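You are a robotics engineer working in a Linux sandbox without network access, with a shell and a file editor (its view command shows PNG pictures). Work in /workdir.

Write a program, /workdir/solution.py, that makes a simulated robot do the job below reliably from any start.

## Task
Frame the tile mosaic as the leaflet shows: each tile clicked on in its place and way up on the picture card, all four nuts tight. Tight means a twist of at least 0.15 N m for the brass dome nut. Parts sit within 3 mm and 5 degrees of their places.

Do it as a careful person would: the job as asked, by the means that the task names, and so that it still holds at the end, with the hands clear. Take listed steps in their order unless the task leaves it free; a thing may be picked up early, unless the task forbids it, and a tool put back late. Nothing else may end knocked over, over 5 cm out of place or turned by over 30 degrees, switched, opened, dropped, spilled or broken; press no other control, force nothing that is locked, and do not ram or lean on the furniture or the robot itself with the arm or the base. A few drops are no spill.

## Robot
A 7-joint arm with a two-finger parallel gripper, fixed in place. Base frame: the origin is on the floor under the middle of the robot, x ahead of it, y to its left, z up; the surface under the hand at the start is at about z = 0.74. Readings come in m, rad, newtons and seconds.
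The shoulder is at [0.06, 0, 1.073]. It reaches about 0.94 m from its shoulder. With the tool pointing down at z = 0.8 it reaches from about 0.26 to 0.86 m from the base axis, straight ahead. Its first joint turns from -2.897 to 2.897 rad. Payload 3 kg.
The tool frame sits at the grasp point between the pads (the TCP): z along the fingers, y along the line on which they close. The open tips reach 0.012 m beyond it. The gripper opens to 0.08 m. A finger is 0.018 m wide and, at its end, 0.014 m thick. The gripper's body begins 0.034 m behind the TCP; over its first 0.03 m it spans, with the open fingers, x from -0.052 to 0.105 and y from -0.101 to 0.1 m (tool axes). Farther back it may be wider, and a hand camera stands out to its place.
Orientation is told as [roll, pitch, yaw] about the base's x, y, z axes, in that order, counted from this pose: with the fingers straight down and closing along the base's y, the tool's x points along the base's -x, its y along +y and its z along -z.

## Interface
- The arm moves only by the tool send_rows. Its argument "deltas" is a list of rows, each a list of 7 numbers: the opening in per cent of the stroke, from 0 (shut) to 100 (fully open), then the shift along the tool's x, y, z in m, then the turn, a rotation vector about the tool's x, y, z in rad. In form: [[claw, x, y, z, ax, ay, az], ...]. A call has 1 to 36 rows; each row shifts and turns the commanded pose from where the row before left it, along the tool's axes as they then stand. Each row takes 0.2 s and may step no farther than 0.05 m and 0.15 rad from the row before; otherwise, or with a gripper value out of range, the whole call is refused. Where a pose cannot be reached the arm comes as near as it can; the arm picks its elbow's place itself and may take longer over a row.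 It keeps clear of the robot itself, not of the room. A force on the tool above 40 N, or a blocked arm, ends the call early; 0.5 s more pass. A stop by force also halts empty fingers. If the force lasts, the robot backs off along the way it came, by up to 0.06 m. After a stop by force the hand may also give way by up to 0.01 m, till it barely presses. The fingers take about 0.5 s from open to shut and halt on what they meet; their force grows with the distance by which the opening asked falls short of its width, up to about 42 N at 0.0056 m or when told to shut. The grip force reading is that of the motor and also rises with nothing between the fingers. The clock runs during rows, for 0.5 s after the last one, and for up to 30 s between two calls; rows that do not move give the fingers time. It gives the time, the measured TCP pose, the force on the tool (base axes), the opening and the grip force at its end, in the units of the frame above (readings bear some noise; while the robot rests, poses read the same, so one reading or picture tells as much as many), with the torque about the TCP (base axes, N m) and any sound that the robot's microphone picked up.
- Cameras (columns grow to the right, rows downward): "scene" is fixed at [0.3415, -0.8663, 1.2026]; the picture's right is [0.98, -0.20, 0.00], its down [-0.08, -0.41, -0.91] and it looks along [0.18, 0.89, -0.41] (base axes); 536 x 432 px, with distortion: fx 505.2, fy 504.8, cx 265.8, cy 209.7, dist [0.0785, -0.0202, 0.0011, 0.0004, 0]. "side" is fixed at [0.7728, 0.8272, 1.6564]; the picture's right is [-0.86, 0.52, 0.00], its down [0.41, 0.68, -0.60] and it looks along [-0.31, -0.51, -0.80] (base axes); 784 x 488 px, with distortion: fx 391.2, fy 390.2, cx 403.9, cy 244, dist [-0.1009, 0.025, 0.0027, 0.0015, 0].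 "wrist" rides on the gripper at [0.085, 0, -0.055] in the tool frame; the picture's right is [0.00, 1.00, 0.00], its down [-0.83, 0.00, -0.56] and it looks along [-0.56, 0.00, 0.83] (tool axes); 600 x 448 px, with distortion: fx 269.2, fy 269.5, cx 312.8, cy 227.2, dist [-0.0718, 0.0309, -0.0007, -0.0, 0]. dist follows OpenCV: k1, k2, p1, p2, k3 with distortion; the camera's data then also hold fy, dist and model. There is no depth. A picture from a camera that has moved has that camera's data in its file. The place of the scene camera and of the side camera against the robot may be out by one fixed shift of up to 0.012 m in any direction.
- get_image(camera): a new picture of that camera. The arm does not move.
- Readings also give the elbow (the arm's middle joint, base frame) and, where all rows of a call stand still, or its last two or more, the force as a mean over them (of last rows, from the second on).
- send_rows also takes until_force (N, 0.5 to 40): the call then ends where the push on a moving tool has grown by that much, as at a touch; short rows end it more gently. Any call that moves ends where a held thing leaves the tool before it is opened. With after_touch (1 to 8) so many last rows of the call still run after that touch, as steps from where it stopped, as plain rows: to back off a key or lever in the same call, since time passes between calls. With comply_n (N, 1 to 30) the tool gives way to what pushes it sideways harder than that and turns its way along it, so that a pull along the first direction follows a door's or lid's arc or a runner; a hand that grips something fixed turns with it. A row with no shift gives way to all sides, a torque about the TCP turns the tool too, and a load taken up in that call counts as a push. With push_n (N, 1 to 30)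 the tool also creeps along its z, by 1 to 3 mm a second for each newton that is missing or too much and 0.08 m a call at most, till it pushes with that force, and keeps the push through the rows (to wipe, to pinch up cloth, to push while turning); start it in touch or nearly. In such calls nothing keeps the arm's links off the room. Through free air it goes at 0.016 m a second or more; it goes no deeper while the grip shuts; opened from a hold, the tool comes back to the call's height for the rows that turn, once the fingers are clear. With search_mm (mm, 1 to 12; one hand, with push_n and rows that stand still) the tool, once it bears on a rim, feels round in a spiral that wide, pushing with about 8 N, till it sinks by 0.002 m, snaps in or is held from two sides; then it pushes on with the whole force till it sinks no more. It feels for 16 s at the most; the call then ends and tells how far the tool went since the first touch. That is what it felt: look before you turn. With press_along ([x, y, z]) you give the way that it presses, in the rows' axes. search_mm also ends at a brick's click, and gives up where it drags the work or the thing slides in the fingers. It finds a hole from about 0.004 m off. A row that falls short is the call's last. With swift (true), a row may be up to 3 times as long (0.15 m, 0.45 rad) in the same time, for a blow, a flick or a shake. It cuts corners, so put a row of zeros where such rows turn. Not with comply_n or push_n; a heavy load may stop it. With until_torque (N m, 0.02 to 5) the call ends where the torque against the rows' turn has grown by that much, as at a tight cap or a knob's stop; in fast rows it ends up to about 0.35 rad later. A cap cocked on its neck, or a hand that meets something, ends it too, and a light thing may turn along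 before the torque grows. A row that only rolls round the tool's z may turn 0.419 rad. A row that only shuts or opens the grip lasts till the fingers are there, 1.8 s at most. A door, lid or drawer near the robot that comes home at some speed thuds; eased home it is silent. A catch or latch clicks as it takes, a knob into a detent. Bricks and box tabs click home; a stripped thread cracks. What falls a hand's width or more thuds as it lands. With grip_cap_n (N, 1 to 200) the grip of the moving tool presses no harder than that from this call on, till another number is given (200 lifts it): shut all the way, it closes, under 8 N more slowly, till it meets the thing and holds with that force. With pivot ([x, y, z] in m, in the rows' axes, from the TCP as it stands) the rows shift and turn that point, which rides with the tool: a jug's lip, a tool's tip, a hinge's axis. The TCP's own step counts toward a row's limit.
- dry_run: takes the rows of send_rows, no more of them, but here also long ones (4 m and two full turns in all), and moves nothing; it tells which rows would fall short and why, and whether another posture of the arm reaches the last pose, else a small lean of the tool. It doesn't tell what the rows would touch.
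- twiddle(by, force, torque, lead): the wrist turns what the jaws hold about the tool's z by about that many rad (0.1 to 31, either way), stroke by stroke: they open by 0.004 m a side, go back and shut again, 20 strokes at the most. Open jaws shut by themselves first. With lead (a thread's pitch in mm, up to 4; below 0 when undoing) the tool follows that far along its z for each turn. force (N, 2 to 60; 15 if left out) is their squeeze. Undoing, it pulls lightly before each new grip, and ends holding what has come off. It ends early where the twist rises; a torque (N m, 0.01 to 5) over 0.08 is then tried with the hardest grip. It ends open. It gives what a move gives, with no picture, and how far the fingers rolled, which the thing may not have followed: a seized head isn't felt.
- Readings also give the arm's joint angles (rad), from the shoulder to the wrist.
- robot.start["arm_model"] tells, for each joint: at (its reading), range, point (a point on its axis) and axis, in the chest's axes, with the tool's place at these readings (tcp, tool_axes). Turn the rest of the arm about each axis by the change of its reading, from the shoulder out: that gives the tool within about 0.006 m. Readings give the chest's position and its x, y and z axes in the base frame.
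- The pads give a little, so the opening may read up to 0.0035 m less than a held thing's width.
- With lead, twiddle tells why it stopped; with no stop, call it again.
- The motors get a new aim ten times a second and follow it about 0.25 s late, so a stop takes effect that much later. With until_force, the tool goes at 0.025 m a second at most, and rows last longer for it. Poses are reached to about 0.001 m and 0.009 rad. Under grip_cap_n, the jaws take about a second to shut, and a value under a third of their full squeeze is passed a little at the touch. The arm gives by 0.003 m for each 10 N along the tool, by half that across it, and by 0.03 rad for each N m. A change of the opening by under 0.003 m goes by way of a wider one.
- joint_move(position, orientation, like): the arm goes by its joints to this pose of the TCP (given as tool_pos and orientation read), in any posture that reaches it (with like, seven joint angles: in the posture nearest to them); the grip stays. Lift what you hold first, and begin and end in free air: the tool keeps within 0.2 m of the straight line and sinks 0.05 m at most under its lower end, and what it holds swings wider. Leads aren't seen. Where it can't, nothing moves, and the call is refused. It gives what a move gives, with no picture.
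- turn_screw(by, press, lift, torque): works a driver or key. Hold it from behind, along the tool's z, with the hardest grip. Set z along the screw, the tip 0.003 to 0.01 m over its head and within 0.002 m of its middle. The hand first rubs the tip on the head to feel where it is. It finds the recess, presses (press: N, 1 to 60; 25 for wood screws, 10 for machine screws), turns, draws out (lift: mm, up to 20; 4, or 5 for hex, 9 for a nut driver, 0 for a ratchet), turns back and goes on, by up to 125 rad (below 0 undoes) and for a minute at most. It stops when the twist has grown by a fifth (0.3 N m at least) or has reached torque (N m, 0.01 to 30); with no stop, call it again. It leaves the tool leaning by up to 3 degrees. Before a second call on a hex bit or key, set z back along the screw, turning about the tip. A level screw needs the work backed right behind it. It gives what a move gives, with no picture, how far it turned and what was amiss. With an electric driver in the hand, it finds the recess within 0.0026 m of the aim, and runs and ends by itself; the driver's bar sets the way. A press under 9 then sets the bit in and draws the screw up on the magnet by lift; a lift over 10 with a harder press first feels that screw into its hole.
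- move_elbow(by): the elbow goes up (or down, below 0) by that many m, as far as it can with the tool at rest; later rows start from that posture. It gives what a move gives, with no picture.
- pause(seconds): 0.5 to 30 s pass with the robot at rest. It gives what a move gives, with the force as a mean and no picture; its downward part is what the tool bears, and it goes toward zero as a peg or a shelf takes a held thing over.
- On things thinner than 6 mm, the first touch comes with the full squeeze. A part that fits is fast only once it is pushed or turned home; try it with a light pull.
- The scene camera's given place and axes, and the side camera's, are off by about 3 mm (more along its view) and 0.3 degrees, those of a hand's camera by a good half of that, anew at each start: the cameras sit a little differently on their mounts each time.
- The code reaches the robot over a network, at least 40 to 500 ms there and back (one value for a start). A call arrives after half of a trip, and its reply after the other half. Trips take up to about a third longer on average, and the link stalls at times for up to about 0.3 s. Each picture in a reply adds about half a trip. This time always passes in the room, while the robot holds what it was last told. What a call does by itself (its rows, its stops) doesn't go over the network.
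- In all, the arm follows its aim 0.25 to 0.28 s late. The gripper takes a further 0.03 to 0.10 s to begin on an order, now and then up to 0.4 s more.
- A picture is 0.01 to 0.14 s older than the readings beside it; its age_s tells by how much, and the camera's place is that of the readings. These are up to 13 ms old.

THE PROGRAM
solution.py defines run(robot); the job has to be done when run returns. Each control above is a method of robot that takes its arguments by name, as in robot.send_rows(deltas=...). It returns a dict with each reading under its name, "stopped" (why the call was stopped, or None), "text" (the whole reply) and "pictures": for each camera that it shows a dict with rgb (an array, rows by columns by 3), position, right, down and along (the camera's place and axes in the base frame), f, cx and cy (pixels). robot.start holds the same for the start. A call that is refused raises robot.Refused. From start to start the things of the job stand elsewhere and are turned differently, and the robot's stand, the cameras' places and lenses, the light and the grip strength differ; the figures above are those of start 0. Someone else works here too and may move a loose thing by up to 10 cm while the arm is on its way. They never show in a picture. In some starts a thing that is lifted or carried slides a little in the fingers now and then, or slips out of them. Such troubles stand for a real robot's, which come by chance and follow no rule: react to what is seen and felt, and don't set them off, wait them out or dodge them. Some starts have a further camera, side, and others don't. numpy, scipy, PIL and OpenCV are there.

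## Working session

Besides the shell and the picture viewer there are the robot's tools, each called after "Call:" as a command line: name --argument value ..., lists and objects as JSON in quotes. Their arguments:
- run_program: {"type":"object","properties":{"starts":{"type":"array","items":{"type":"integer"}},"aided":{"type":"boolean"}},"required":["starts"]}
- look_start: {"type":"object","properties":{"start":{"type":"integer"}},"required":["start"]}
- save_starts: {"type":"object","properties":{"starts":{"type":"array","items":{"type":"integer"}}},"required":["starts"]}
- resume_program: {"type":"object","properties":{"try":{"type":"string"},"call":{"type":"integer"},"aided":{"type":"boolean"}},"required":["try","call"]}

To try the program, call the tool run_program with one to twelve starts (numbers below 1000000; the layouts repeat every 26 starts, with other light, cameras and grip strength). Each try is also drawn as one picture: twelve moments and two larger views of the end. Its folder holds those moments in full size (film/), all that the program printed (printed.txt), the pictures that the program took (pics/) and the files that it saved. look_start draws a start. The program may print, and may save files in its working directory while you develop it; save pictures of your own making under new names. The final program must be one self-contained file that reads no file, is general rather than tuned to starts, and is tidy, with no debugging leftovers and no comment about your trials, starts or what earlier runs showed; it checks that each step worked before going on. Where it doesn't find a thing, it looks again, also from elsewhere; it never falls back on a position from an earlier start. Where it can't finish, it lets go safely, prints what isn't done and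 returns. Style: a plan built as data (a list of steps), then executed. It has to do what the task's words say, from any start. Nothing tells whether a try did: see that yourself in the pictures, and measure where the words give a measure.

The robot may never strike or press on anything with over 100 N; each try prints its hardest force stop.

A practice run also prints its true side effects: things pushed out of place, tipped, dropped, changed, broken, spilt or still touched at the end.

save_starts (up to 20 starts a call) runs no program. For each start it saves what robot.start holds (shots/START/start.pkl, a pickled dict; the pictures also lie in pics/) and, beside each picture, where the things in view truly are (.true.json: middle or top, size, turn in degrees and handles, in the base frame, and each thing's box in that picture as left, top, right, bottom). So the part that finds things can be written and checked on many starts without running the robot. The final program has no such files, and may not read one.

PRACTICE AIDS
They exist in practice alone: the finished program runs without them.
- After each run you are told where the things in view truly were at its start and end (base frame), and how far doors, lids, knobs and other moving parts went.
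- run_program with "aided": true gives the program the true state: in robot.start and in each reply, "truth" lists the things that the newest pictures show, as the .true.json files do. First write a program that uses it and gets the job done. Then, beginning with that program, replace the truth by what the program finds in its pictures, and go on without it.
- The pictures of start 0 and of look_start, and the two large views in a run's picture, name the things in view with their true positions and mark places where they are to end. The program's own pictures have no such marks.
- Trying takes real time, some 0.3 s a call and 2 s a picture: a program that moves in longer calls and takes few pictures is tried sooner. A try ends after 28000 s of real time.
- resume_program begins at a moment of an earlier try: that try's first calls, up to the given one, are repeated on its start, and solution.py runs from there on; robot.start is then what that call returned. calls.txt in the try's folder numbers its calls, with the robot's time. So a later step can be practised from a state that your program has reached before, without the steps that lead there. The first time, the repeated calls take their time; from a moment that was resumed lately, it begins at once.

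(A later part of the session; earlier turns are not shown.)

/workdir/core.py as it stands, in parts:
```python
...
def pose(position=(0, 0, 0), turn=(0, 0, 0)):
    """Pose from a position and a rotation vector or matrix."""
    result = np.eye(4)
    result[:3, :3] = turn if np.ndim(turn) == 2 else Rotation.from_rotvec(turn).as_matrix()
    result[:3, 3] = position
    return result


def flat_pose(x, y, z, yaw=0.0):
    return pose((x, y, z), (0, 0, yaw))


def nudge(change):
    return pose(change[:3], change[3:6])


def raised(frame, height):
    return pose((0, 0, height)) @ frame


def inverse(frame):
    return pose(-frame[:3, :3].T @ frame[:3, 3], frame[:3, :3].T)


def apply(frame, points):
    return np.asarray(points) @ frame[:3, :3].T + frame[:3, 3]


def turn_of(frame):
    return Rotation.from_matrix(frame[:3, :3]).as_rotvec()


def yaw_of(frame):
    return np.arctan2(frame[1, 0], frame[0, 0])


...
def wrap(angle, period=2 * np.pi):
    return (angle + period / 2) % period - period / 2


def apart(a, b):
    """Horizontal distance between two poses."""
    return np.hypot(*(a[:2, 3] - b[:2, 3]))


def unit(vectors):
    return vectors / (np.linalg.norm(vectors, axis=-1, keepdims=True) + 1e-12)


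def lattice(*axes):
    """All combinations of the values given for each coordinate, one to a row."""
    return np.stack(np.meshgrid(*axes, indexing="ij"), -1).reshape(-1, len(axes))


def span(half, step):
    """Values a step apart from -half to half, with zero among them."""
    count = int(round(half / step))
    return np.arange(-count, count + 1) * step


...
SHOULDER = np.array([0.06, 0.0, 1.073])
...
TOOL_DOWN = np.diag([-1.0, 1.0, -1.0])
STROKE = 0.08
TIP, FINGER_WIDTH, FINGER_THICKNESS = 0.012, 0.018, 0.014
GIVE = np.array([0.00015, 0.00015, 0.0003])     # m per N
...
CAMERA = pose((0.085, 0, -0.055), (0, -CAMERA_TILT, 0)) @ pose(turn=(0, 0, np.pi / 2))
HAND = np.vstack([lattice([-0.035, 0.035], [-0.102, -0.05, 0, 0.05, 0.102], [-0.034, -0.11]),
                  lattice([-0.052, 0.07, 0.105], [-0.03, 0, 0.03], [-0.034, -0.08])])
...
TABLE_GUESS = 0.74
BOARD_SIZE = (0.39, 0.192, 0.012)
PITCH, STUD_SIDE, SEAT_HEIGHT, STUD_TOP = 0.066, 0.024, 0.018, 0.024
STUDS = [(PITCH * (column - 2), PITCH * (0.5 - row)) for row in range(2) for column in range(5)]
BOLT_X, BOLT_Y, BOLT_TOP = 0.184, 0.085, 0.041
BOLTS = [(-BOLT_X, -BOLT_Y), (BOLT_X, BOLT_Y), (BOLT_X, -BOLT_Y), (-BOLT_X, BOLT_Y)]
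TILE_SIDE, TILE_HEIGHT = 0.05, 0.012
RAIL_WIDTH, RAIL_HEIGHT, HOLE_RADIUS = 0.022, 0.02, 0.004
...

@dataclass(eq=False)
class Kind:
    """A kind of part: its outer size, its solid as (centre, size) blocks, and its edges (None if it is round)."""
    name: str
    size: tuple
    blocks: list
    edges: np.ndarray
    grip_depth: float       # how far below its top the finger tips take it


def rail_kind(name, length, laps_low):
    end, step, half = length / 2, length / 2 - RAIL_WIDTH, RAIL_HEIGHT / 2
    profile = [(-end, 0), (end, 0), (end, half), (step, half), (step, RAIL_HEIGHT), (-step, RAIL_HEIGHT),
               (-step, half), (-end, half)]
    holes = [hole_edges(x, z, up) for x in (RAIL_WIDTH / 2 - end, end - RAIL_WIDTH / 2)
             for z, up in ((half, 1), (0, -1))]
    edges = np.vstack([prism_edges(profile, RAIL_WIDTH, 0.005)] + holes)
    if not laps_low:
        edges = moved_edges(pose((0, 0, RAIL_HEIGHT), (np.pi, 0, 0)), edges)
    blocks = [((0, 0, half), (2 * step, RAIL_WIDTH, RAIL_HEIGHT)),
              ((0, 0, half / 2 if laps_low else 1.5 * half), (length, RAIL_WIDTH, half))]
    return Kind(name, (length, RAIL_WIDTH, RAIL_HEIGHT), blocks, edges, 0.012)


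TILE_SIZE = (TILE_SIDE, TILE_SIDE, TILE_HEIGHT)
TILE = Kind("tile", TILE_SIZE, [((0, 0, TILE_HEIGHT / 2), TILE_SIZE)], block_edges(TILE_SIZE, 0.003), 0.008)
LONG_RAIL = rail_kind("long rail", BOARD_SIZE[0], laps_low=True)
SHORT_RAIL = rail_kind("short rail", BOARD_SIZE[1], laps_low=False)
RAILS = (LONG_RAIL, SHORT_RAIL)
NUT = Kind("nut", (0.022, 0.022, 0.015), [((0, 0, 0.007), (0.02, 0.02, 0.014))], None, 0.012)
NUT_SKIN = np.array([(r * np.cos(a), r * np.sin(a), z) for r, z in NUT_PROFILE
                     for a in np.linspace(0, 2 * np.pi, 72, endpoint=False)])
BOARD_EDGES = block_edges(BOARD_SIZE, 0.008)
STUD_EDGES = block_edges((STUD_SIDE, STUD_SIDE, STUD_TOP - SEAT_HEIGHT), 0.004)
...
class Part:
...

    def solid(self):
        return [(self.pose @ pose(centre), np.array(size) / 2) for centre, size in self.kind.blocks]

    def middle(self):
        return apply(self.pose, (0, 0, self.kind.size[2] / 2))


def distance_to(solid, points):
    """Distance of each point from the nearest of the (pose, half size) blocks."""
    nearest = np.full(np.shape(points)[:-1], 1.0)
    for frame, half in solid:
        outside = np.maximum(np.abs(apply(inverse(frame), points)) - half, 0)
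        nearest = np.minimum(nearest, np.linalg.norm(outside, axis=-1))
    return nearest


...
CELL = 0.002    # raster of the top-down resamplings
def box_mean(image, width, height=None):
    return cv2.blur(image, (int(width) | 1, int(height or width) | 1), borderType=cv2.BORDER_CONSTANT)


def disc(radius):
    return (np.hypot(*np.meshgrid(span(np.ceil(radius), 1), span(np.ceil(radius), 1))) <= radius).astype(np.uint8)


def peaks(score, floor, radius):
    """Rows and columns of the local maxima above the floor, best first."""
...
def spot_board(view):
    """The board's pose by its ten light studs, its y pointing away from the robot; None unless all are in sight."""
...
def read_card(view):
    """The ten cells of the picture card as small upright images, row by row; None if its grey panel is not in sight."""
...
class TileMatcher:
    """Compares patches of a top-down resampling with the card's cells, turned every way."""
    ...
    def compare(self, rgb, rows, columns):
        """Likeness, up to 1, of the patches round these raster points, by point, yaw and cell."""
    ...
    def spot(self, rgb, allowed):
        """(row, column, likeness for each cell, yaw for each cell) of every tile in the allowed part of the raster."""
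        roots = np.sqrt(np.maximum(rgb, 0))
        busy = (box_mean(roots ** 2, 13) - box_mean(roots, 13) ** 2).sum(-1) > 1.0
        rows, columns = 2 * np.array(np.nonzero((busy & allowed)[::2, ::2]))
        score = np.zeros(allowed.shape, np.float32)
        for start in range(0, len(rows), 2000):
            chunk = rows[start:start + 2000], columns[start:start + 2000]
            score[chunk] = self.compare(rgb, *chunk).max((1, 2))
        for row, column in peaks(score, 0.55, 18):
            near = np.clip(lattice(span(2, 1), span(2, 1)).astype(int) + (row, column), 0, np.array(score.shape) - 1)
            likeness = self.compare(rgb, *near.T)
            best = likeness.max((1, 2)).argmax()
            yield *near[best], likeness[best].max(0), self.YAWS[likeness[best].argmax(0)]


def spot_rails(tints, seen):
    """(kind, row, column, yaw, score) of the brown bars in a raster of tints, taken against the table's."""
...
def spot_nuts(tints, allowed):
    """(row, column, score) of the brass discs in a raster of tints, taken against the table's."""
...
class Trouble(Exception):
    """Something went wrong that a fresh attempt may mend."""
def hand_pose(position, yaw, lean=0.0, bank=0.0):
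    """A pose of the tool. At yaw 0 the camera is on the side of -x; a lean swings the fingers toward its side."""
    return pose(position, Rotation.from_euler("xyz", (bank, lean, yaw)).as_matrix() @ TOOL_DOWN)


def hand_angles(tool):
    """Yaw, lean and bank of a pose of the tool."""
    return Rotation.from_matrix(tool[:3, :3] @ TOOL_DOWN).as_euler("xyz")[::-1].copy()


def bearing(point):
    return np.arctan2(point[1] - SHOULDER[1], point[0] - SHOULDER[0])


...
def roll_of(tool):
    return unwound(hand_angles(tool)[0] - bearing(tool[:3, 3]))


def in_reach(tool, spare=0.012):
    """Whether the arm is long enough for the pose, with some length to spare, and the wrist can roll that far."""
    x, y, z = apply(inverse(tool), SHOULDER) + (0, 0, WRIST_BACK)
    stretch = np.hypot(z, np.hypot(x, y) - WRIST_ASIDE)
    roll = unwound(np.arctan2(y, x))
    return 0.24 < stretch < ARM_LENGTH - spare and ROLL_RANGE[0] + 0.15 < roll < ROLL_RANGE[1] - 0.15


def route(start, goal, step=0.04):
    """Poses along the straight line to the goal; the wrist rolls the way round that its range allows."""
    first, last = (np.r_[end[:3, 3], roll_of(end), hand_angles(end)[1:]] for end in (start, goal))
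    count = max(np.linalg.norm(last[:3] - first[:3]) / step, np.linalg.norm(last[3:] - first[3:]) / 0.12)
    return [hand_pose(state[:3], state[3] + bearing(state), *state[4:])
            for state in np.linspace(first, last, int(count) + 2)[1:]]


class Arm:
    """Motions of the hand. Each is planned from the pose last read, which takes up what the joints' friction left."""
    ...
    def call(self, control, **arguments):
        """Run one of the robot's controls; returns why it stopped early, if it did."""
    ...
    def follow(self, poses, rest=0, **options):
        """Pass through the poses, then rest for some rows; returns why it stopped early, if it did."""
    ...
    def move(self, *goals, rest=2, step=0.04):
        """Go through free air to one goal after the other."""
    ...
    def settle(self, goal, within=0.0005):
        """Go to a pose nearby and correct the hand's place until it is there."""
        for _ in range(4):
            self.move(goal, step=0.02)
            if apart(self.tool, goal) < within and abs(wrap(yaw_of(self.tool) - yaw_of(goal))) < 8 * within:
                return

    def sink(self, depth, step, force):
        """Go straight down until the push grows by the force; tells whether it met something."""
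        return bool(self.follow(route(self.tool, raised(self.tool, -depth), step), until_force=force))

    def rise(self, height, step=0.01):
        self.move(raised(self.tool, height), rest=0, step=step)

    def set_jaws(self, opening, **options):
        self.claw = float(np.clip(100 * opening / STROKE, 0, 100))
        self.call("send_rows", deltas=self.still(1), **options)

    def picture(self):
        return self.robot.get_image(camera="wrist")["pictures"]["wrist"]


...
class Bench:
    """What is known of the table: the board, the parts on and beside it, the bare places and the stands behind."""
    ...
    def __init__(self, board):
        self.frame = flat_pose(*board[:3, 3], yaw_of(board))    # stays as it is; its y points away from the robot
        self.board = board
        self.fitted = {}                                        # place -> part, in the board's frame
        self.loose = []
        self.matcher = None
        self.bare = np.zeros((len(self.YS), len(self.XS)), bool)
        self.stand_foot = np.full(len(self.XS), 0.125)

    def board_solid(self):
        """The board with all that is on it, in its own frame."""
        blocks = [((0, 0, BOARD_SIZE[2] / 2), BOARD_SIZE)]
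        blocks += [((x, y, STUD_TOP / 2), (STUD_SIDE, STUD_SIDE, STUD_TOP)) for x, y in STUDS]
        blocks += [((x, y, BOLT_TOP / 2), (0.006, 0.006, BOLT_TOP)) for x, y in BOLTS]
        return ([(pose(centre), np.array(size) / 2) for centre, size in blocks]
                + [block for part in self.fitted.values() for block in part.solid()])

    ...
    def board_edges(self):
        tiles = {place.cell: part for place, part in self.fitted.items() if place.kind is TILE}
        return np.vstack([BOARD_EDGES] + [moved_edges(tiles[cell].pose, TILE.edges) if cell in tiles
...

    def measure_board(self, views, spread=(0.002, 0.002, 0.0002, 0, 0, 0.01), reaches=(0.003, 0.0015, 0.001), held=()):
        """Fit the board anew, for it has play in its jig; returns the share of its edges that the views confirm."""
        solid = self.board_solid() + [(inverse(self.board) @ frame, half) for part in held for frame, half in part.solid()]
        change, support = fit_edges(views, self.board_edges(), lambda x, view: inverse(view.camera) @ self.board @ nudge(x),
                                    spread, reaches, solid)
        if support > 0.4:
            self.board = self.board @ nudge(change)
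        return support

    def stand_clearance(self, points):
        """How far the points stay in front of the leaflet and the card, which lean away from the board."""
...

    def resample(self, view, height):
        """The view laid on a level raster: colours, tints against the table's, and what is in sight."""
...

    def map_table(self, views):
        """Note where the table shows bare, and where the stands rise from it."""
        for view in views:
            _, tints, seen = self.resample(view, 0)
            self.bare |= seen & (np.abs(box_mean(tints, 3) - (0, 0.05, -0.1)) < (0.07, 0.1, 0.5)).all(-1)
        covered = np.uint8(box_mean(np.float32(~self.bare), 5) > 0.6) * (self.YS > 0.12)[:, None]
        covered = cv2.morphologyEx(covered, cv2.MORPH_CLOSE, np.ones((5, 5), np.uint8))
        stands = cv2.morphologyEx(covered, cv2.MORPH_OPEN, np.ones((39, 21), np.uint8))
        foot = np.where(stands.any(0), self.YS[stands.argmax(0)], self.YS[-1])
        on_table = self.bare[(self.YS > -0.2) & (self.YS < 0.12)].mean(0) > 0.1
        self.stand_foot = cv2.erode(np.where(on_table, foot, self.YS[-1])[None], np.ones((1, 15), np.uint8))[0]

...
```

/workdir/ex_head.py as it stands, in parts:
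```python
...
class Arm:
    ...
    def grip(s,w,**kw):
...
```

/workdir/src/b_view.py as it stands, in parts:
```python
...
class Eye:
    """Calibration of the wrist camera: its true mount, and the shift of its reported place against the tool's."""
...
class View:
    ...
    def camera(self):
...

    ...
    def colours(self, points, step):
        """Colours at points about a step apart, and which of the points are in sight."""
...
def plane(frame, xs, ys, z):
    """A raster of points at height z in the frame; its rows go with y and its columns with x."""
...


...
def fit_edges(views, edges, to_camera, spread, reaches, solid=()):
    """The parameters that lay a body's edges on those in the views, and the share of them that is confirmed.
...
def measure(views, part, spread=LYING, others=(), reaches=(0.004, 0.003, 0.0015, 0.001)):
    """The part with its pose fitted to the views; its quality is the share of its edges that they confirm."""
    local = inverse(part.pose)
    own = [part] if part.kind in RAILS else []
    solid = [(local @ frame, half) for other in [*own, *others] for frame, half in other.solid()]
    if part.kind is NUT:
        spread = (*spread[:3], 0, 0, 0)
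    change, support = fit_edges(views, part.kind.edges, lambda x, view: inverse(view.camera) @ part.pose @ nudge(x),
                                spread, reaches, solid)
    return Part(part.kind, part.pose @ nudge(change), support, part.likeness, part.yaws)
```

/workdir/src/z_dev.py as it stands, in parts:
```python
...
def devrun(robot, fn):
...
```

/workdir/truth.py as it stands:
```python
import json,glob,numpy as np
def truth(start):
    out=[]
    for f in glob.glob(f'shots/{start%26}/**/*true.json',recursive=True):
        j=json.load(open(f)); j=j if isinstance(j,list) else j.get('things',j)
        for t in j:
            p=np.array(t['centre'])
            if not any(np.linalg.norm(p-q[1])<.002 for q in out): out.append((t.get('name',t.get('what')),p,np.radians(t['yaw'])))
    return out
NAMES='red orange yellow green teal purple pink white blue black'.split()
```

View /workdir/v/a.png

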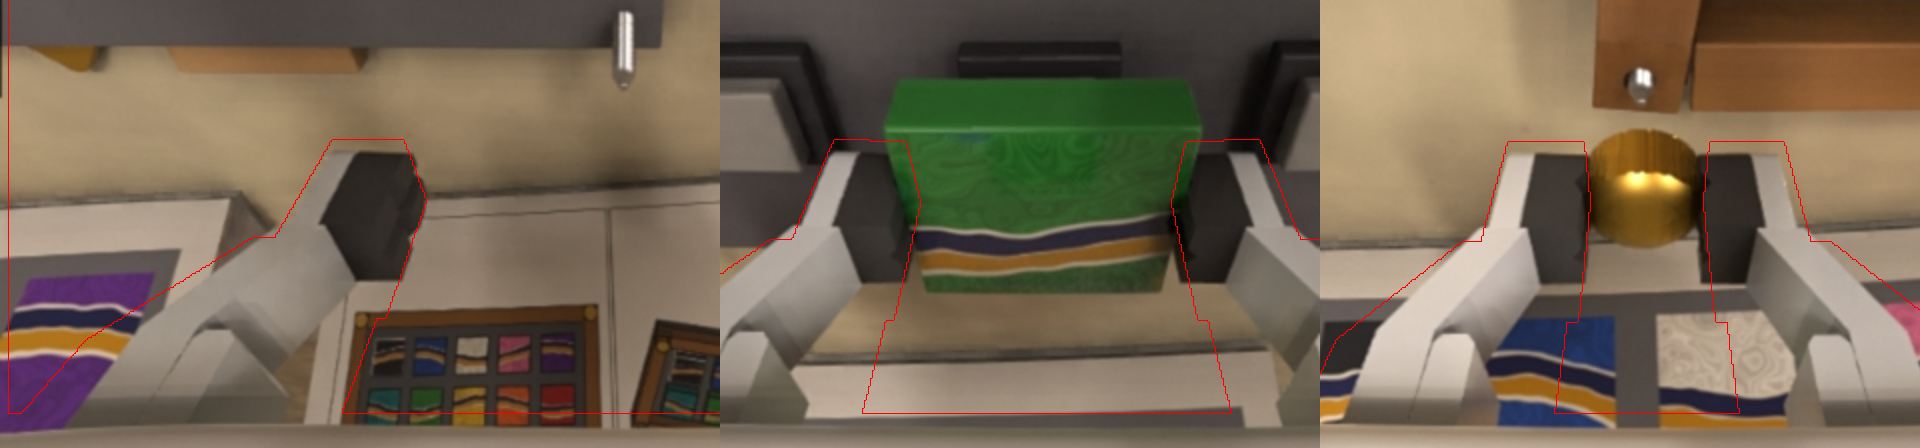

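```bash
cd /workdir && python - <<'EOF'
s=open('src/a_base.py').read()
a=s.index('@dataclass(eq=False)\nclass Part'); b=s.index('    def solid(self):')
s=s[:a]+'''@dataclass(eq=False)
class Part:
    """A part, its pose, how well a picture bore that out and, for a tile, its cell on the card."""
    kind: Kind
    pose: np.ndarray
    quality: float = 1.0
    cell: int = None

    def moved(self, frame):
        return Part(self.kind, frame @ self.pose, self.quality, self.cell)

    def footprint(self, margin=0.0):
        """Points spread over its underside, made wider by the margin."""
        halves = np.array(self.kind.size[:2]) / 2 + margin
        return apply(self.pose, lattice(*(np.linspace(-half, half, int(half / 0.005) + 2) for half in halves), [0]))

'''+s[b:]
s=s.replace('''def distance_to(solid, points):''','''@dataclass(eq=False)
class Place:
    """Where a part belongs, in the board's frame, and how far above that it first meets its stud or bolts."""
    name: str
    kind: Kind
    seat: np.ndarray
    lead: float
    cell: int = None

    def takes(self, part):
        return part.kind is self.kind and part.cell == self.cell


def distance_to(solid, points):''')
s=s.replace('''    grip_depth: float       # how far below its top the finger tips take it
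''','''    grip_depth: float       # how far below its top the finger tips take it
    count: int
''').replace("edges, 0.012)","edges, 0.012, 2)").replace("0.003), 0.008)","0.003), 0.008, 10)").replace("None, 0.012)","None, 0.012, 4)")
s=s.replace("BOARD_EDGES = block","KINDS = (LONG_RAIL, SHORT_RAIL, TILE, NUT)\nBOARD_EDGES = block")
open('src/a_base.py','w').write(s)
s=open('src/b_view.py').read()
s=s.replace("support, part.likeness, part.yaws)","support, part.cell)")
open('src/b_view.py','w').write(s)
s=open('src/c_spot.py').read()
s=s.replace('''(row, column, likeness for each cell, yaw for each cell) of every tile''','''(row, column, yaw, likeness, cell) of every tile''')
s=s.replace('''            best = likeness.max((1, 2)).argmax()
            yield *near[best], likeness[best].max(0), self.YAWS[likeness[best].argmax(0)]
''','''            best, yaw, cell = np.unravel_index(likeness.argmax(), likeness.shape)
            yield *near[best], self.YAWS[yaw], likeness.max(), cell

    def contradicts(self, view, tile):
        """Whether the view plainly shows another tile at this one's pose, or shows it another way up."""
        steps = span(self.REACH * CELL, CELL)
        rgb, _ = view.colours(plane(tile.pose, steps, steps, TILE_HEIGHT), CELL)
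        likeness = self.compare(rgb, [self.REACH], [self.REACH])[0]
        return likeness.max() > max(0.7, likeness[[-1, 0, 1], tile.cell].max() + 0.08)
''').replace("peaks(score, 0.55, 18)","peaks(score, 0.62, 18)")
open('src/c_spot.py','w').write(s)
s=open('src/e_bench.py').read()
a=s.index("    def map_table"); 
s=s[:a]+'''    def cells(self, points):
        """Rows and columns of points in the raster."""
        x, y, _ = apply(inverse(self.frame), points).T
        return tuple(np.clip(np.round((values - axis[0]) / CELL).astype(int), 0, len(axis) - 1)
                     for values, axis in ((y, self.YS), (x, self.XS)))

    def map_table(self, views):
        """Note where the table shows bare, and where the stands rise from it."""
        for view in views:
            _, tints, seen = self.resample(view, 0)
            self.bare |= seen & (np.abs(box_mean(tints, 3) - (0, 0.05, -0.1)) < (0.07, 0.1, 0.5)).all(-1)
        _, labels, sizes, _ = cv2.connectedComponentsWithStats(cv2.morphologyEx(np.uint8(self.bare), cv2.MORPH_OPEN, disc(2)))
        table = (labels > 0) & (sizes[labels, cv2.CC_STAT_AREA] * CELL ** 2 > 0.015)
        stands = cv2.morphologyEx(np.uint8(~table & (self.YS > 0.12)[:, None]), cv2.MORPH_OPEN, np.ones((39, 21), np.uint8))
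        on_table = table[(self.YS > -0.2) & (self.YS < 0.12)].mean(0) > 0.1
        foot = np.where(stands.any(0) & (on_table | (np.abs(self.XS) < 0.4)), self.YS[stands.argmax(0)], self.YS[-1])
        self.stand_foot = cv2.erode(foot[None], np.ones((1, 15), np.uint8))[0]
        self.table |= table

    def spot_parts(self, view):
        """Rough poses of the parts that the view shows, as if they lay on the table."""
        rgb, tints, seen = self.resample(view, TILE_HEIGHT)
        seen = seen & (self.YS[:, None] < self.stand_foot)
        eye = apply(inverse(self.frame), view.camera[:3, 3])

        def lying(kind, height, row, column, yaw, *more):
            spot = np.array([self.XS[0] + CELL * column, self.YS[0] + CELL * row, TILE_HEIGHT])
            x, y, _ = eye + (spot - eye) * (eye[2] - height) / (eye[2] - TILE_HEIGHT)
            return Part(kind, self.frame @ flat_pose(x, y, 0, yaw), *more)

        return ([lying(TILE, TILE_HEIGHT, *tile) for tile in self.matcher.spot(rgb, cv2.erode(np.uint8(seen), disc(11)) > 0)]
                + [lying(kind, 0.012, *rail) for kind, *rail in spot_rails(tints, seen)]
                + [lying(NUT, 0.008, row, column, 0, score)
                   for row, column, score in spot_nuts(tints, cv2.erode(np.uint8(seen), disc(6)))])

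    def lacking(self, kind):
        """How many parts of this kind are neither on the board nor known to lie about."""
        return kind.count - sum(part.kind is kind for part in [*self.fitted.values(), *self.loose])

    def take_stock(self, views):
        """Add to the loose parts those that the views show, where their edges bear them out and nothing else is."""
        spotted = [(part, view) for view in views for part in self.spot_parts(view)]
        for part, view in sorted(spotted, key=lambda pair: (KINDS.index(pair[0].kind), -pair[0].quality)):
            known = [other.cell for other in [*self.fitted.values(), *self.loose] if other.kind is TILE]
            core = part.moved(pose((0, 0, 0.006))).footprint(-0.008)
            if not self.lacking(part.kind) or part.cell in known or distance_to(self.solid(), core).min() < 0.001:
                continue
            found = measure([view], part, reaches=(0.006, 0.004, 0.002, 0.001))
            if found.quality > (max(0.45, 2.2 - 2 * part.quality) if part.kind is TILE else 0.45):
                self.loose.append(found)
                under = np.zeros(self.table.shape, np.uint8)
                under[self.cells(found.footprint())] = 1
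                self.table |= cv2.dilate(under, disc(9)) > 0

    def has_room(self, part):
        """Whether the part could lie there, well on the table and clear of everything else."""
        around = part.moved(pose((0, 0, 0.006))).footprint(0.022)
        return (self.table[self.cells(around)].mean() > 0.97 and self.stand_clearance(around) > 0.02
                and distance_to(self.solid(), around).min() > 0.005)


'''
s=s.replace("        self.stand_foot = np.full","        self.table = self.bare.copy()\n        self.stand_foot = np.full")
s=s.replace("held=()):","held=None):").replace("""[(inverse(self.board) @ frame, half) for part in held for frame, half in part.solid()]""","""(held.moved(inverse(self.board)).solid() if held else [])""")
open('src/e_bench.py','w').write(s)
EOF
cat > src/f_grasp.py <<'EOF'
# ---------------------------------------------------------------- choosing grips

HOVER = 0.075       # height above a grip from which the part is looked at
CARRY = 0.062       # height of a carried part's underside above the table
SNUG = 0.0034       # the least by which the jaws can open


@dataclass
class Grasp:
    """A way to take a part. If it also serves to fit the part, seat is the pose that it will have on the board."""
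    tool: np.ndarray
    opening: float
    cost: float
    seat: np.ndarray = None


def finger_room(solid, tool, opening):
    """How far the fingers and the underside of the gripper stay from the solid."""
    inner = opening / 2
    finger = np.vstack([lattice(span(FINGER_WIDTH / 2, 0.0045), inner + np.linspace(0, FINGER_THICKNESS, 3), [TIP, 0.002]),
                        lattice(span(0.011, 0.011), [inner + 0.026], [-0.024])])
    points = np.vstack([finger, finger * (1, -1, 1), lattice([-0.05, 0.05], span(0.1, 0.02), [-0.034])])
    near = [(frame, half) for frame, half in solid if apart(frame, tool) < 0.13 + half.max()]
    return distance_to(near, apply(tool, points)).min()


def shortfall(room, wanted):
    return 100 * max(wanted - room, 0)


def grips_on(part, leans, skews):
    """Poses of the tool on the part, each with the width across the jaws and how awkward it is."""
    kind = part.kind
    turns = {TILE: 4, NUT: 18}.get(kind, 2)
    offsets = {TILE: span(0.014, 0.007), NUT: [0], SHORT_RAIL: span(0.04, 0.02), LONG_RAIL: span(0.08, 0.02)}[kind]
    for turn, offset, lean, skew in itertools.product(np.arange(turns) * 2 * np.pi / turns, offsets, leans, skews):
        if skew and kind is not TILE:
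            continue
        height = max(kind.size[2] - kind.grip_depth, 0.002 + FINGER_WIDTH / 2 * np.sin(lean))
        tips = apply(part.pose @ flat_pose(0, 0, 0, turn + skew), (offset, 0, height))
        tool = hand_pose(tips, yaw_of(part.pose) + turn + skew, lean) @ pose((0, 0, -TIP))
        width = kind.size[1] / np.cos(skew) + (FINGER_WIDTH + 2 * abs(offset)) * np.tan(abs(skew))
        yield tool, width, 2 * lean + 3 * abs(skew) + 2 * abs(offset) / kind.size[0]


def takings(bench, part, leans=(0,), skews=(0,)):
    """The ways to take the part for which there is reach and room."""
    solid = bench.solid(without=part)
    for tool, width, cost in grips_on(part, leans, skews):
        stands = bench.stand_clearance(apply(tool, HAND))
        if stands > 0 and in_reach(tool) and in_reach(raised(tool, HOVER)):
            for slack, price in ((0.018, 0), (0.008, 0.25)):
                room = finger_room(solid, tool, width + slack) if width + slack <= STROKE else 0
                if room > 0.001:
                    yield Grasp(tool, width + slack, cost + price + shortfall(room, 0.006) + shortfall(stands, 0.02))
                if room > 0.006:
                    break


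def grasp_to_fit(bench, part, place, hand):
    """The best upright grip that serves to put the part in its place, or None."""
    turns = {TILE: 1, NUT: 12}.get(part.kind, 2)
    solid = [(bench.board @ frame, half) for frame, half in bench.board_solid()]
    options = []
    for grasp, turn in itertools.product(takings(bench, part), np.arange(turns) * 2 * np.pi / turns):
        seat = place.seat @ flat_pose(0, 0, 0, turn)
        tool = bench.board @ seat @ inverse(part.pose) @ grasp.tool
        if in_reach(tool) and in_reach(raised(tool, CARRY)):
            room = 1.0 if part.kind is NUT else finger_room(solid, tool, part.kind.size[1] + SNUG)
            cost = (grasp.cost + shortfall(room, 0.006) + shortfall(bench.stand_clearance(apply(tool, HAND)), 0.012)
                    + 0.03 * abs(roll_of(grasp.tool) - roll_of(hand))
                    + part.kind.size[0] * abs(roll_of(tool) - roll_of(grasp.tool)))
            options.append(Grasp(grasp.tool, grasp.opening, cost, seat))
    return min(options, key=lambda grasp: grasp.cost, default=None)


def grasp_to_fetch(bench, part):
    """The least awkward grip on a part that has to be moved before it can be fitted, or None."""
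    options = takings(bench, part, leans=(0, 0.15, 0.3, 0.45, 0.58, 0.7), skews=span(0.4, 0.2))
    return min(options, key=lambda grasp: grasp.cost, default=None)


def spot_to_lay(bench, held, hand):
    """A free place nearby, within easy reach, for the part that the hand holds: the part's pose there, or None."""
    now = hand @ held.pose
    spots = apply(bench.frame, lattice(span(0.58, 0.02), span(0.26, 0.02), [0]))
    ranges = np.linalg.norm(spots[:, :2] - SHOULDER[:2], axis=1)
    spots = spots[(ranges > 0.27) & (ranges < 0.72) & bench.table[bench.cells(spots)]]
    for spot in spots[np.argsort(np.linalg.norm(spots - now[:3, 3], axis=1))]:
        swing = bearing(spot) - bearing(now[:3, 3])
        for turn in (0, wrap(yaw_of(bench.frame) - yaw_of(now), np.pi)) if held.kind in RAILS else (swing,):
            laid = flat_pose(*spot, yaw_of(now) + turn)
            tool = laid @ inverse(held.pose)
            if (in_reach(tool) and in_reach(raised(tool, CARRY)) and bench.has_room(Part(held.kind, laid))
                    and bench.stand_clearance(apply(tool, HAND)) > 0.02
                    and finger_room(bench.solid(), tool, held.kind.size[1] + 0.02) > 0.005):
                return laid
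    return None


EOF
cat > src/g_job.py <<'EOF'
# ---------------------------------------------------------------- the job

SIGHT = unit(np.array([0, -0.15, 1]))       # the camera's ray midway between the picture's top and the fingers
IN_HAND = {TILE: (0.002, 0.0002, 0.002, 0.002, 0.05, 0.003), NUT: (0.002, 0.0002, 0.002, 0, 0, 0),
           SHORT_RAIL: (0.002, 0.0002, 0.002, 0.002, 0.05, 0.01), LONG_RAIL: (0.001, 0.0002, 0.002, 0.002, 0.05, 0.01)}
NUT_TORQUE = 0.22


class Job:
    """The steps of the plan. Each checks its own result and raises Trouble where that is not as it should be."""

    def __init__(self, robot):
        self.arm, self.eye = Arm(robot), Eye()
        self.bench = None
        self.held = None        # the part in the hand, with its pose in the tool's frame
        self.unsure = set()     # places of tiles that are not known to be clicked on

    # ------------------------------------------------------------ getting about and looking

    def travel(self, goal):
        """Go to a pose above the parts, by a way that keeps the hand and its load clear of the stands."""
        start = self.arm.tool
        load = np.vstack([HAND, self.held.footprint()]) if self.held else HAND
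        ways = [[goal]]
        for back, up in ((0.06, 0), (0.12, 0), (0.12, 0.1), (0.2, 0.2)) if self.bench else ():
            shift = pose(self.bench.frame[:3, :3] @ (0, -back, up))
            ways += [[shift @ start, goal], [shift @ goal, goal], [shift @ start, shift @ goal, goal]]

        def clearance(way):
            poses = [step for a, b in zip([start, *way], way) for step in route(a, b)]
            if not all(in_reach(via) for via in way[:-1]):
                return -1.0
            return min(0.015, self.bench.stand_clearance(np.vstack([apply(step, load) for step in poses])))

        self.arm.move(*(max(ways, key=clearance) if self.bench else ways[0]), rest=3)

    def look(self, tool=None):
        if tool is not None:
            self.travel(tool)
        return self.eye.view(self.arm.picture(), self.arm.reading)

    def viewpoint(self, target, distance, yaw, steepest=0.5):
        """The pose from which the camera looks at the target as steeply as reach and room allow, or None."""
        for lean in np.arange(steepest, -0.7, -0.1):
            turned = hand_pose((0, 0, 0), yaw, lean)
            tool = pose(target - apply(turned @ CAMERA, distance * SIGHT)) @ turned
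            if (in_reach(tool) and apply(tool, HAND)[:, 2].min() > TABLE_GUESS + 0.12
                    and (not self.bench or self.bench.stand_clearance(apply(tool, HAND)) > 0.03)):
                return tool
        return None

    def looks(self, *aims):
        """A view from each of the viewpoints that can be had, taken only as it is asked for."""
        for aim in aims:
            tool = self.viewpoint(*aim)
            if tool is not None:
                yield self.look(tool)

    def spot_aim(self, x, y, distance, roll=0.0, steepest=0.5, z=0.0):
        """What viewpoint takes, for a point given in the bench's frame."""
        target = apply(self.bench.frame, (x, y, z))
        return target, distance, bearing(target) + roll, steepest

    # ------------------------------------------------------------ getting to know the table

    def find_board(self):
        first = 0.7 * bearing(self.arm.tool[:3, 3])
        aims = [((SHOULDER[0] + r * np.cos(angle), r * np.sin(angle), TABLE_GUESS), 0.49, angle, 0.35)
                for r in (0.53, 0.68) for angle in (first, 0.7, 0.0, -0.7, -1.4, 1.4)]
        for view in self.looks(*aims):
            board = spot_board(view)
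            if board is not None:
                bench = Bench(board)
                if bench.measure_board([view], (0.006, 0.006, 0.006, 0, 0, 0.03), (0.006, 0.004, 0.003, 0.0015, 0.001)) > 0.55:
                    self.bench = Bench(bench.board)
                    return
        raise Trouble("the board is nowhere to be seen")

    def calibrate(self):
        """Find the camera's true mount and the board's pose together, from views all round the board."""
        bench = self.bench
        views = list(self.looks(self.spot_aim(0, -0.02, 0.24, np.pi, 0.35), self.spot_aim(0, -0.02, 0.26, np.pi / 2, 0.1),
                                self.spot_aim(0, -0.02, 0.24, 0, 0.1), self.spot_aim(0, 0, 0.3, 0, -0.4)))
        change, support = fit_edges(views, bench.board_edges(),
                                    lambda x, view: inverse(view.tool @ CAMERA @ nudge(x[6:])) @ bench.board @ nudge(x),
                                    [0.004] * 3 + [0.0003, 0.0003, 0.01] + [0.002] * 3 + [0.004] * 3,
                                    (0.005, 0.003, 0.002, 0.0015, 0.001, 0.001))
        if len(views) < 3 or support < 0.6:
            raise Trouble("the views of the board do not agree")
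        self.eye.mount = CAMERA @ nudge(change[6:])
        self.bench = Bench(bench.board @ nudge(change))
        self.bench.map_table(views)

    def read_picture_card(self):
        ahead = yaw_of(self.bench.frame) + np.pi / 2
        aims = [(apply(self.bench.frame, (x, 0.2, 0.09)), distance, ahead, lean)
                for distance, lean in ((0.3, -0.45), (0.36, -0.25)) for x in (0.19, 0.3, 0.05, -0.2)]
        for view in self.looks(*aims):
            cells = read_card(view)
            if cells:
                self.bench.matcher = TileMatcher(cells)
                return
        raise Trouble("the picture card cannot be read")

    def survey(self):
        """Find all loose parts anew; while some are lacking, look from further places."""
        bench = self.bench
        side = 1 if apply(inverse(bench.frame), self.arm.tool[:3, 3])[0] > 0 else -1
        views = list(self.looks(*(self.spot_aim(side * x, y, 0.45) for x, y in ((0.44, 0), (0, -0.12), (-0.44, 0)))))
        bench.loose = []
        bench.map_table(views)
        bench.take_stock(views)
        further = self.looks(*(self.spot_aim(side * x, y, 0.36, roll, 0.3) for roll in (1.3, -1.3)
                               for x, y in ((-0.42, -0.08), (0, -0.1), (0.42, -0.08))))
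        while any(bench.lacking(kind) for kind in KINDS) and (view := next(further, None)):
            bench.take_stock([view])

    # ------------------------------------------------------------ taking and laying down

    def take(self, part, grasp):
        """Look closely at the part, grip it and lift it."""
        arm, bench = self.arm, self.bench
        others = [other for other in bench.loose if other is not part and apart(other.pose, part.pose) < 0.3]
        views = []
        arm.claw = 100.0
        if part.kind in RAILS:
            across = min((yaw_of(part.pose) + side * np.pi / 2 for side in (1, -1)),
                         key=lambda yaw: abs(wrap(yaw - bearing(part.middle()))))
            views += self.looks((part.middle(), 0.07 + part.kind.size[0] / 2, across, 0.4))
        views.append(self.look(raised(grasp.tool, HOVER)))
        found = measure(views, part, others=others, reaches=(0.007, 0.004, 0.002, 0.001))
        if measure(views[-1:], found, others=others, reaches=(0.001,)).quality < 0.5 or (
                part.kind is TILE and bench.matcher.contradicts(views[-1], found)):
            bench.loose = []
            raise Trouble(f"the {part.kind.name} does not lie as it did")
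        tool = found.pose @ inverse(part.pose) @ grasp.tool
        part.pose = found.pose
        arm.claw = 100 * grasp.opening / STROKE
        arm.settle(raised(tool, 0.024), within=0.001)
        if arm.sink(arm.tool[2, 3] - tool[2, 3], 0.003, 6):
            bench.loose = []
            raise Trouble(f"a finger met something beside the {part.kind.name}")
        arm.set_jaws(0)
        if abs(arm.width - part.kind.size[1] + 0.001) > 0.003:
            bench.loose = []
            raise Trouble(f"the jaws shut to {arm.width:.3f} m, not on the {part.kind.name}")
        bench.loose.remove(part)
        self.held = Part(part.kind, self.centred(part), cell=part.cell)
        arm.move(raised(arm.tool, 0.01), raised(arm.tool, CARRY), rest=0, step=0.015)

    def centred(self, part):
        """The pose, in the tool's frame, that the part has once the jaws have drawn it to their middle."""
        tool = self.arm.tool
        level = flat_pose(*tool[:3, 3], hand_angles(tool)[0])
        lying = inverse(level) @ part.pose
        yaw = yaw_of(lying) - wrap(yaw_of(lying), np.pi / 2) * (part.kind is not NUT)
        return inverse(tool) @ level @ flat_pose(lying[0, 3], 0, lying[2, 3], yaw)

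    def look_at_held(self, tool):
        """Go there and measure how the part sits in the jaws, for it may have slid. Returns the view."""
        view = self.look(tool)
        held = self.held
        square = pose(turn=(0, 0, -wrap(yaw_of(inverse(pose(turn=TOOL_DOWN)) @ held.pose), np.pi) * (held.kind is NUT)))
        axes = held.pose @ square
        jaws = pose(held.pose[:3, 3])
        change, support = fit_edges([view], held.kind.edges,
                                    lambda x, view: inverse(self.eye.mount) @ jaws @ nudge(x) @ inverse(jaws) @ held.pose,
                                    IN_HAND[held.kind], (0.003, 0.002, 0.001, 0.0005),
                                    Part(held.kind, np.eye(4)).solid() if held.kind in RAILS else ())
        print("held", held.kind.name, change * 1e3, round(support, 2))
        if support < 0.4:
            raise Trouble(f"the {held.kind.name} does not sit in the jaws as it should")
        self.held = held.moved(jaws @ nudge(change) @ inverse(jaws))
        return view

    def ease(self):
        """Give way to the force on the hand, so that nothing springs when the jaws open."""
        for _ in range(3):
            self.arm.follow([], rest=3)
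            if np.linalg.norm(self.arm.force) < 2.5:
                return
            self.arm.follow([pose(self.arm.force * GIVE) @ self.arm.tool])

    def let_go(self):
        """Open the jaws as far as there is room, and draw them up clear of everything."""
        arm = self.arm
        self.ease()
        roomy = finger_room(self.bench.solid(), arm.tool, arm.width + 0.012) > 0.002
        arm.set_jaws(arm.width + (0.012 if roomy else SNUG))
        self.held = None
        arm.move(raised(arm.tool, 0.016), raised(arm.tool, HOVER), rest=3, step=0.01)

    def lay_aside(self):
        """Lay the held part on a free place where it can be taken upright."""
        arm, bench = self.arm, self.bench
        laid = spot_to_lay(bench, self.held, arm.tool)
        if laid is None:
            raise Trouble(f"there is no room to lay the {self.held.kind.name} down")
        self.look_at_held(raised(laid @ inverse(self.held.pose), CARRY))
        held = self.held
        arm.move(raised(laid @ inverse(held.pose), 0.008), step=0.02)
        arm.sink(0.016, 0.0012, 3)
        self.let_go()
        bench.loose.append(Part(held.kind, laid, cell=held.cell))

    # ------------------------------------------------------------ fitting

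    def bring(self, place):
        """Take a part for the place, by way of a nearer spot if need be. Returns the seat that suits the grip."""
        bench = self.bench
        for _ in range(3):
            if not any(place.takes(part) for part in bench.loose):
                self.survey()
            parts = [part for part in bench.loose if place.takes(part)]
            if not parts:
                raise Trouble(f"no {place.kind.name} for it is to be found")
            direct = [(grasp, part) for part in parts if (grasp := grasp_to_fit(bench, part, place, self.arm.tool))]
            options = direct or [(grasp, part) for part in parts if (grasp := grasp_to_fetch(bench, part))]
            if not options:
                bench.loose = []
                raise Trouble(f"the {place.kind.name} cannot be gripped where it lies")
            grasp, part = min(options, key=lambda pair: pair[0].cost + apart(pair[1].pose, bench.board @ place.seat))
            print("grasp", place.name, bool(direct), round(grasp.cost, 2), grasp.tool[:3, 3], hand_angles(grasp.tool), grasp.opening)
            self.take(part, grasp)
            if direct:
                return grasp.seat
            self.lay_aside()
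        raise Trouble(f"no grip on the {place.kind.name} serves to fit it")

    def set_on(self, place, seat):
        """Carry the held part over its place, line it up by sight and lower it until it bears."""
        arm, bench = self.arm, self.bench
        view = self.look_at_held(raised(bench.board @ seat @ inverse(self.held.pose), CARRY - seat[2, 3]))
        support = bench.measure_board([view], held=self.held.moved(view.tool))
        print("board", round(support, 2), (inverse(bench.frame) @ bench.board)[:3, 3] * 1e3, yaw_of(inverse(bench.frame) @ bench.board) * 1e3)
        if support < 0.4:
            raise Trouble("the board does not show as it should")
        goal = bench.board @ seat @ inverse(self.held.pose)
        if np.abs(hand_angles(goal)[1:]).max() > 0.12:
            raise Trouble(f"the {place.kind.name} has turned in the jaws")
        arm.settle(raised(goal, place.lead + 0.003))
        for attempt in range(3):
            arm.sink(arm.tool[2, 3] - goal[2, 3] + 0.003, 0.001, 6)
            print("left", (arm.tool[:3, 3] - goal[:3, 3]) * 1e3)
            if arm.tool[2, 3] - goal[2, 3] < 0.0018:
                return
            if attempt == 0:
                self.ease()
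            else:
                arm.follow([], rest=3, push_n=6, search_mm=4)
                if arm.tool[2, 3] - goal[2, 3] < 0.0018:
                    return
        raise Trouble(f"the {place.kind.name} does not go down into its place")

    def confirm(self, place, seat):
        """Check by sight that the part sits in its place, and note it there."""
        bench = self.bench
        view = self.look()
        others = [part.moved(bench.board) for part in bench.fitted.values()]
        bench.fitted[place] = Part(place.kind, seat, cell=place.cell)
        bench.measure_board([view])
        found = measure([view], bench.fitted[place].moved(bench.board), (0.001, 0.001, 0.001, 0.01, 0.01, 0.01), others)
        miss = inverse(bench.board @ seat) @ found.pose
        print("confirm", place.name, round(found.quality, 2), miss[:3, 3] * 1e3, turn_of(miss) * 1e3)
        if found.quality < 0.4 or np.linalg.norm(miss[:3, 3]) > 0.003 or np.linalg.norm(turn_of(miss)) > 0.06:
            del bench.fitted[place]
            raise Trouble(f"the {place.kind.name} does not sit right")

    def click_on(self, place):
        seat = self.bring(place)
        self.arm.sounds.clear()
        self.set_on(place, seat)
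        if "snap" not in self.arm.sounds:
            self.arm.follow([], rest=5, push_n=10)
        self.let_go()
        print("sounds", self.arm.sounds)
        self.confirm(place, seat)

    def lay_rail(self, place):
        seat = self.bring(place)
        self.set_on(place, seat)
        self.let_go()
        self.confirm(place, seat)

    def screw_on(self, place):
        arm = self.arm
        seat = self.bring(place)
        self.set_on(Place(place.name, NUT, place.seat, 0.003), raised(seat, 0.006))
        self.held = None
        for _ in range(4):
            stopped = arm.call("twiddle", by=20, force=15, torque=NUT_TORQUE, lead=1.0)
            if stopped:
                break
        arm.move(raised(arm.tool, HOVER), rest=3, step=0.02)
        self.confirm(place, seat)

    def recover(self):
        """Come back to a state from which any step can begin: the hand empty and above the parts."""
        arm = self.arm
        if self.held and abs(arm.width - self.held.kind.size[1]) > 0.005:
            self.held = None
        if not self.held and arm.claw == 0:
            arm.set_jaws(arm.width + 0.006)
        if self.bench and arm.tool[2, 3] < self.bench.frame[2, 3] + HOVER:
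            arm.rise(self.bench.frame[2, 3] + HOVER + 0.012 - arm.tool[2, 3])
        if self.held:
            self.lay_aside()


EOF
cat > src/h_plan.py <<'EOF'
# ---------------------------------------------------------------- the plan

ATTEMPTS = 4


def build_plan():
    """The steps in the leaflet's order, each as (what it does, the method of Job, its arguments)."""
    rail_z, nut_z = BOARD_SIZE[2], BOARD_SIZE[2] + RAIL_HEIGHT
    # Every other tile of the bottom row goes first, so that the fingers have room beside as many as may be.
    tiles = [Place(f"tile {cell % 5 + 1} of the {'bottom' if cell > 4 else 'top'} row", TILE,
                   flat_pose(*STUDS[cell], SEAT_HEIGHT), STUD_TOP - SEAT_HEIGHT, cell)
             for cell in (0, 1, 2, 3, 4, 5, 7, 9, 6, 8)]
    rails = [Place(f"the {name} rail", LONG_RAIL, flat_pose(0, y, rail_z), BOLT_TOP - rail_z)
             for name, y in (("top", BOLT_Y), ("bottom", -BOLT_Y))]
    rails += [Place(f"the {name} rail", SHORT_RAIL, flat_pose(x, 0, rail_z, np.pi / 2), BOLT_TOP - rail_z - RAIL_HEIGHT / 2)
              for name, x in (("left", -BOLT_X), ("right", BOLT_X))]
    nuts = [Place(f"the {'top' if y > 0 else 'bottom'} {'right' if x > 0 else 'left'} nut", NUT,
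                  flat_pose(x, y, nut_z), BOLT_TOP - nut_z) for x, y in BOLTS]
    return [("find the board", Job.find_board, ()),
            ("calibrate the camera", Job.calibrate, ()),
            ("read the picture card", Job.read_picture_card, ()),
            ("find the parts", Job.survey, ()),
            *[(f"click on {place.name}", Job.click_on, (place,)) for place in tiles],
            *[(f"lay {place.name}", Job.lay_rail, (place,)) for place in rails],
            *[(f"screw on {place.name}", Job.screw_on, (place,)) for place in nuts]]


def attempt(job, step):
    """Carry out one step, starting it afresh after trouble; tells whether it got done."""
    what, action, arguments = step
    for _ in range(ATTEMPTS):
        try:
            job.recover()
            action(job, *arguments)
            return True
        except Trouble as trouble:
            print(f"! {what}: {trouble}")
    return False


def run(robot):
    job, plan = Job(robot), build_plan()
    while plan and attempt(job, plan[0]):
        plan.pop(0)
    job.recover()
    print("! Not done: " + "; ".join(what for what, _, _ in plan) if plan else "! The mosaic is framed.")
EOF
cat >> src/z_dev.py <<'EOF'
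_run = run
def run(robot): devrun(robot, _run)
EOF
./mk.sh; python -c "import solution"; cat > t7.py <<'EOF'
from core import *
import lib,glob,pickle,time,replay,json,sys
from truth import *
np.set_printoptions(precision=3,suppress=True,linewidth=200)
cal=pickle.load(open('cal.pkl','rb')); ims=[]
for d,(b,m) in list(cal.items()):
    eye=Eye(); eye.mount=m; V=list(replay.views(d,eye).values()); t=time.time()
    B=Bench(b); B.matcher=TileMatcher(read_card(V[-1])); B.map_table(V[-7:]); B.take_stock(V[-7:-4])
    T=truth(int(d[-2:])); err=[min(np.linalg.norm(p.middle()[:2]-q[:2]) for p in B.loose) for n,q,y in T]
    print(d[-2:],[B.lacking(k) for k in KINDS],np.sort(err)[-3:],'foot',np.interp([-.3,-.184,-.08,0,.08,.184,.3],B.XS,B.stand_foot),round(time.time()-t,1))
    t=time.time(); hand=V[-1].tool; out=[]
    for _,_,a in build_plan()[4:]:
        pl=a[0]; ps=[p for p in B.loose if pl.takes(p)]
        if not ps: out.append('MISSING'); continue
        o=[(g,p) for p in ps if (g:=grasp_to_fit(B,p,pl,hand))]
        if o: g,p=min(o,key=lambda x:x[0].cost); out.append(f'{g.cost:.1f}'); B.loose.remove(p)
        else:
            p=ps[0]; g=grasp_to_fetch(B,p); B.loose.remove(p)
            if g is None: out.append('NOGRASP')
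            else:
                l=spot_to_lay(B,p.moved(inverse(g.tool)),g.tool)
                g2=l is not None and grasp_to_fit(B,Part(p.kind,l,cell=p.cell),pl,hand)
                out.append(f'F{g.cost:.1f}/{hand_angles(g.tool)[1]:.2f}/'+(f'{apart(l,p.pose):.2f}/{g2.cost:.1f}' if g2 else 'NOSPOT'))
        B.fitted[pl]=Part(pl.kind,pl.seat,cell=pl.cell)
    print('    ',' '.join(out),round(time.time()-t,1))
EOF
python t7.py
```

```text
28 [0, 0, 0, 0] [0.002 0.002 0.003] foot [0.182 0.19  0.198 0.216 0.218 0.224 0.232] 3.5
     0.1 0.1 0.1 0.1 0.1 0.1 0.1 0.1 0.9 0.6 0.8 0.6 0.8 0.9 0.0 0.0 0.0 0.3 1.2
29 [1, 0, 1, 0] [0.002 0.065 0.086] foot [0.19  0.172 0.16  0.4   0.204 0.208 0.212] 4.0
     0.0 0.1 0.2 0.2 0.3 0.1 0.0 F2.1/0.70/0.16/0.2 MISSING 0.6 0.6 MISSING 0.7 NOGRASP 0.0 0.0 0.0 F0.3/0.15/0.09/0.0 1.1
30 [0, 0, 0, 0] [0.002 0.002 0.003] foot [0.192 0.184 0.178 0.4   0.154 0.154 0.154] 4.1
     0.1 0.0 0.1 0.2 0.1 0.9 0.2 0.1 0.7 0.6 0.7 0.9 0.6 NOGRASP 0.0 0.0 0.0 0.0 1.0
31 [1, 0, 1, 0] [0.002 0.094 0.106] foot [0.204 0.194 0.19  0.4   0.174 0.182 0.196] 3.7
     F0.9/0.30/0.17/0.0 0.1 F2.0/0.70/0.77/0.1 MISSING 0.0 0.0 0.1 0.0 0.7 0.1 0.4 MISSING 0.9 1.1 0.0 0.0 0.0 0.0 2.0
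33 [0, 0, 0, 0] [0.001 0.002 0.002] foot [0.214 0.21  0.208 0.4   0.246 0.222 0.196] 3.2
     0.0 0.1 0.2 0.6 0.1 0.2 0.2 0.1 0.7 0.7 0.6 0.7 1.0 NOGRASP 0.0 0.0 0.0 F0.6/0.30/NOSPOT 0.7
35 [0, 0, 0, 0] [0.002 0.002 0.003] foot [0.148 0.154 0.162 0.4   0.186 0.194 0.204] 4.1
     0.1 0.7 0.1 0.1 0.0 0.1 0.1 0.2 0.8 F1.2/0.30/0.12/0.6 NOGRASP F0.9/0.30/NOSPOT 0.7 0.8 0.0 0.0 0.0 F0.7/0.30/0.09/0.0 1.4
37 [0, 0, 0, 0] [0.001 0.002 0.003] foot [0.18  0.156 0.146 0.22  0.208 0.192 0.178] 3.6
     0.0 0.1 F2.1/0.15/0.17/0.0 0.2 F0.3/0.15/0.11/0.1 0.2 0.1 0.1 0.7 0.7 0.6 0.9 1.1 NOGRASP 0.0 0.0 0.0 0.0 1.2
40 [0, 0, 0, 0] [0.001 0.001 0.002] foot [0.174 0.198 0.22  0.236 0.236 0.238 0.238] 4.0
     0.1 0.2 0.1 0.1 F2.0/0.70/0.83/0.1 0.1 0.1 0.2 0.6 0.7 0.8 0.9 0.6 0.8 0.0 0.0 0.0 0.0 2.0
41 [0, 0, 0, 0] [0.002 0.002 0.003] foot [0.158 0.152 0.4   0.174 0.18  0.204 0.234] 4.4
     0.1 F1.5/0.45/0.27/0.1 F0.9/0.45/0.10/0.2 0.1 F0.3/0.15/0.20/0.2 0.0 0.2 0.0 0.6 0.7 0.6 1.8 1.7 NOGRASP 0.0 0.0 0.0 F0.9/0.45/0.13/0.0 1.7
44 [0, 0, 1, 0] [0.002 0.003 0.108] foot [0.152 0.144 0.138 0.188 0.192 0.204 0.216] 3.9
     F1.4/0.70/0.26/0.0 MISSING 0.0 0.2 F1.2/0.30/0.13/0.1 0.1 0.1 0.0 0.1 1.1 0.6 0.8 0.6 1.0 0.0 0.0 0.0 0.3 2.1
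46 [0, 0, 0, 0] [0.002 0.002 0.004] foot [0.172 0.182 0.192 0.136 0.138 0.142 0.146] 3.6
     0.1 0.1 0.1 0.2 F1.7/0.70/0.17/0.1 0.0 0.3 0.1 0.7 0.6 1.0 NOGRASP 0.7 NOGRASP 0.0 0.0 0.0 0.0 1.3
49 [0, 0, 0, 0] [0.001 0.001 0.001] foot [0.194 0.186 0.178 0.4   0.212 0.2   0.188] 3.7
     0.0 0.0 0.6 0.1 0.6 0.1 0.2 0.1 F0.3/0.15/0.10/0.6 NOGRASP 0.8 NOGRASP 0.8 F0.7/0.15/0.17/0.8 0.0 0.0 0.0 0.0 1.0
```

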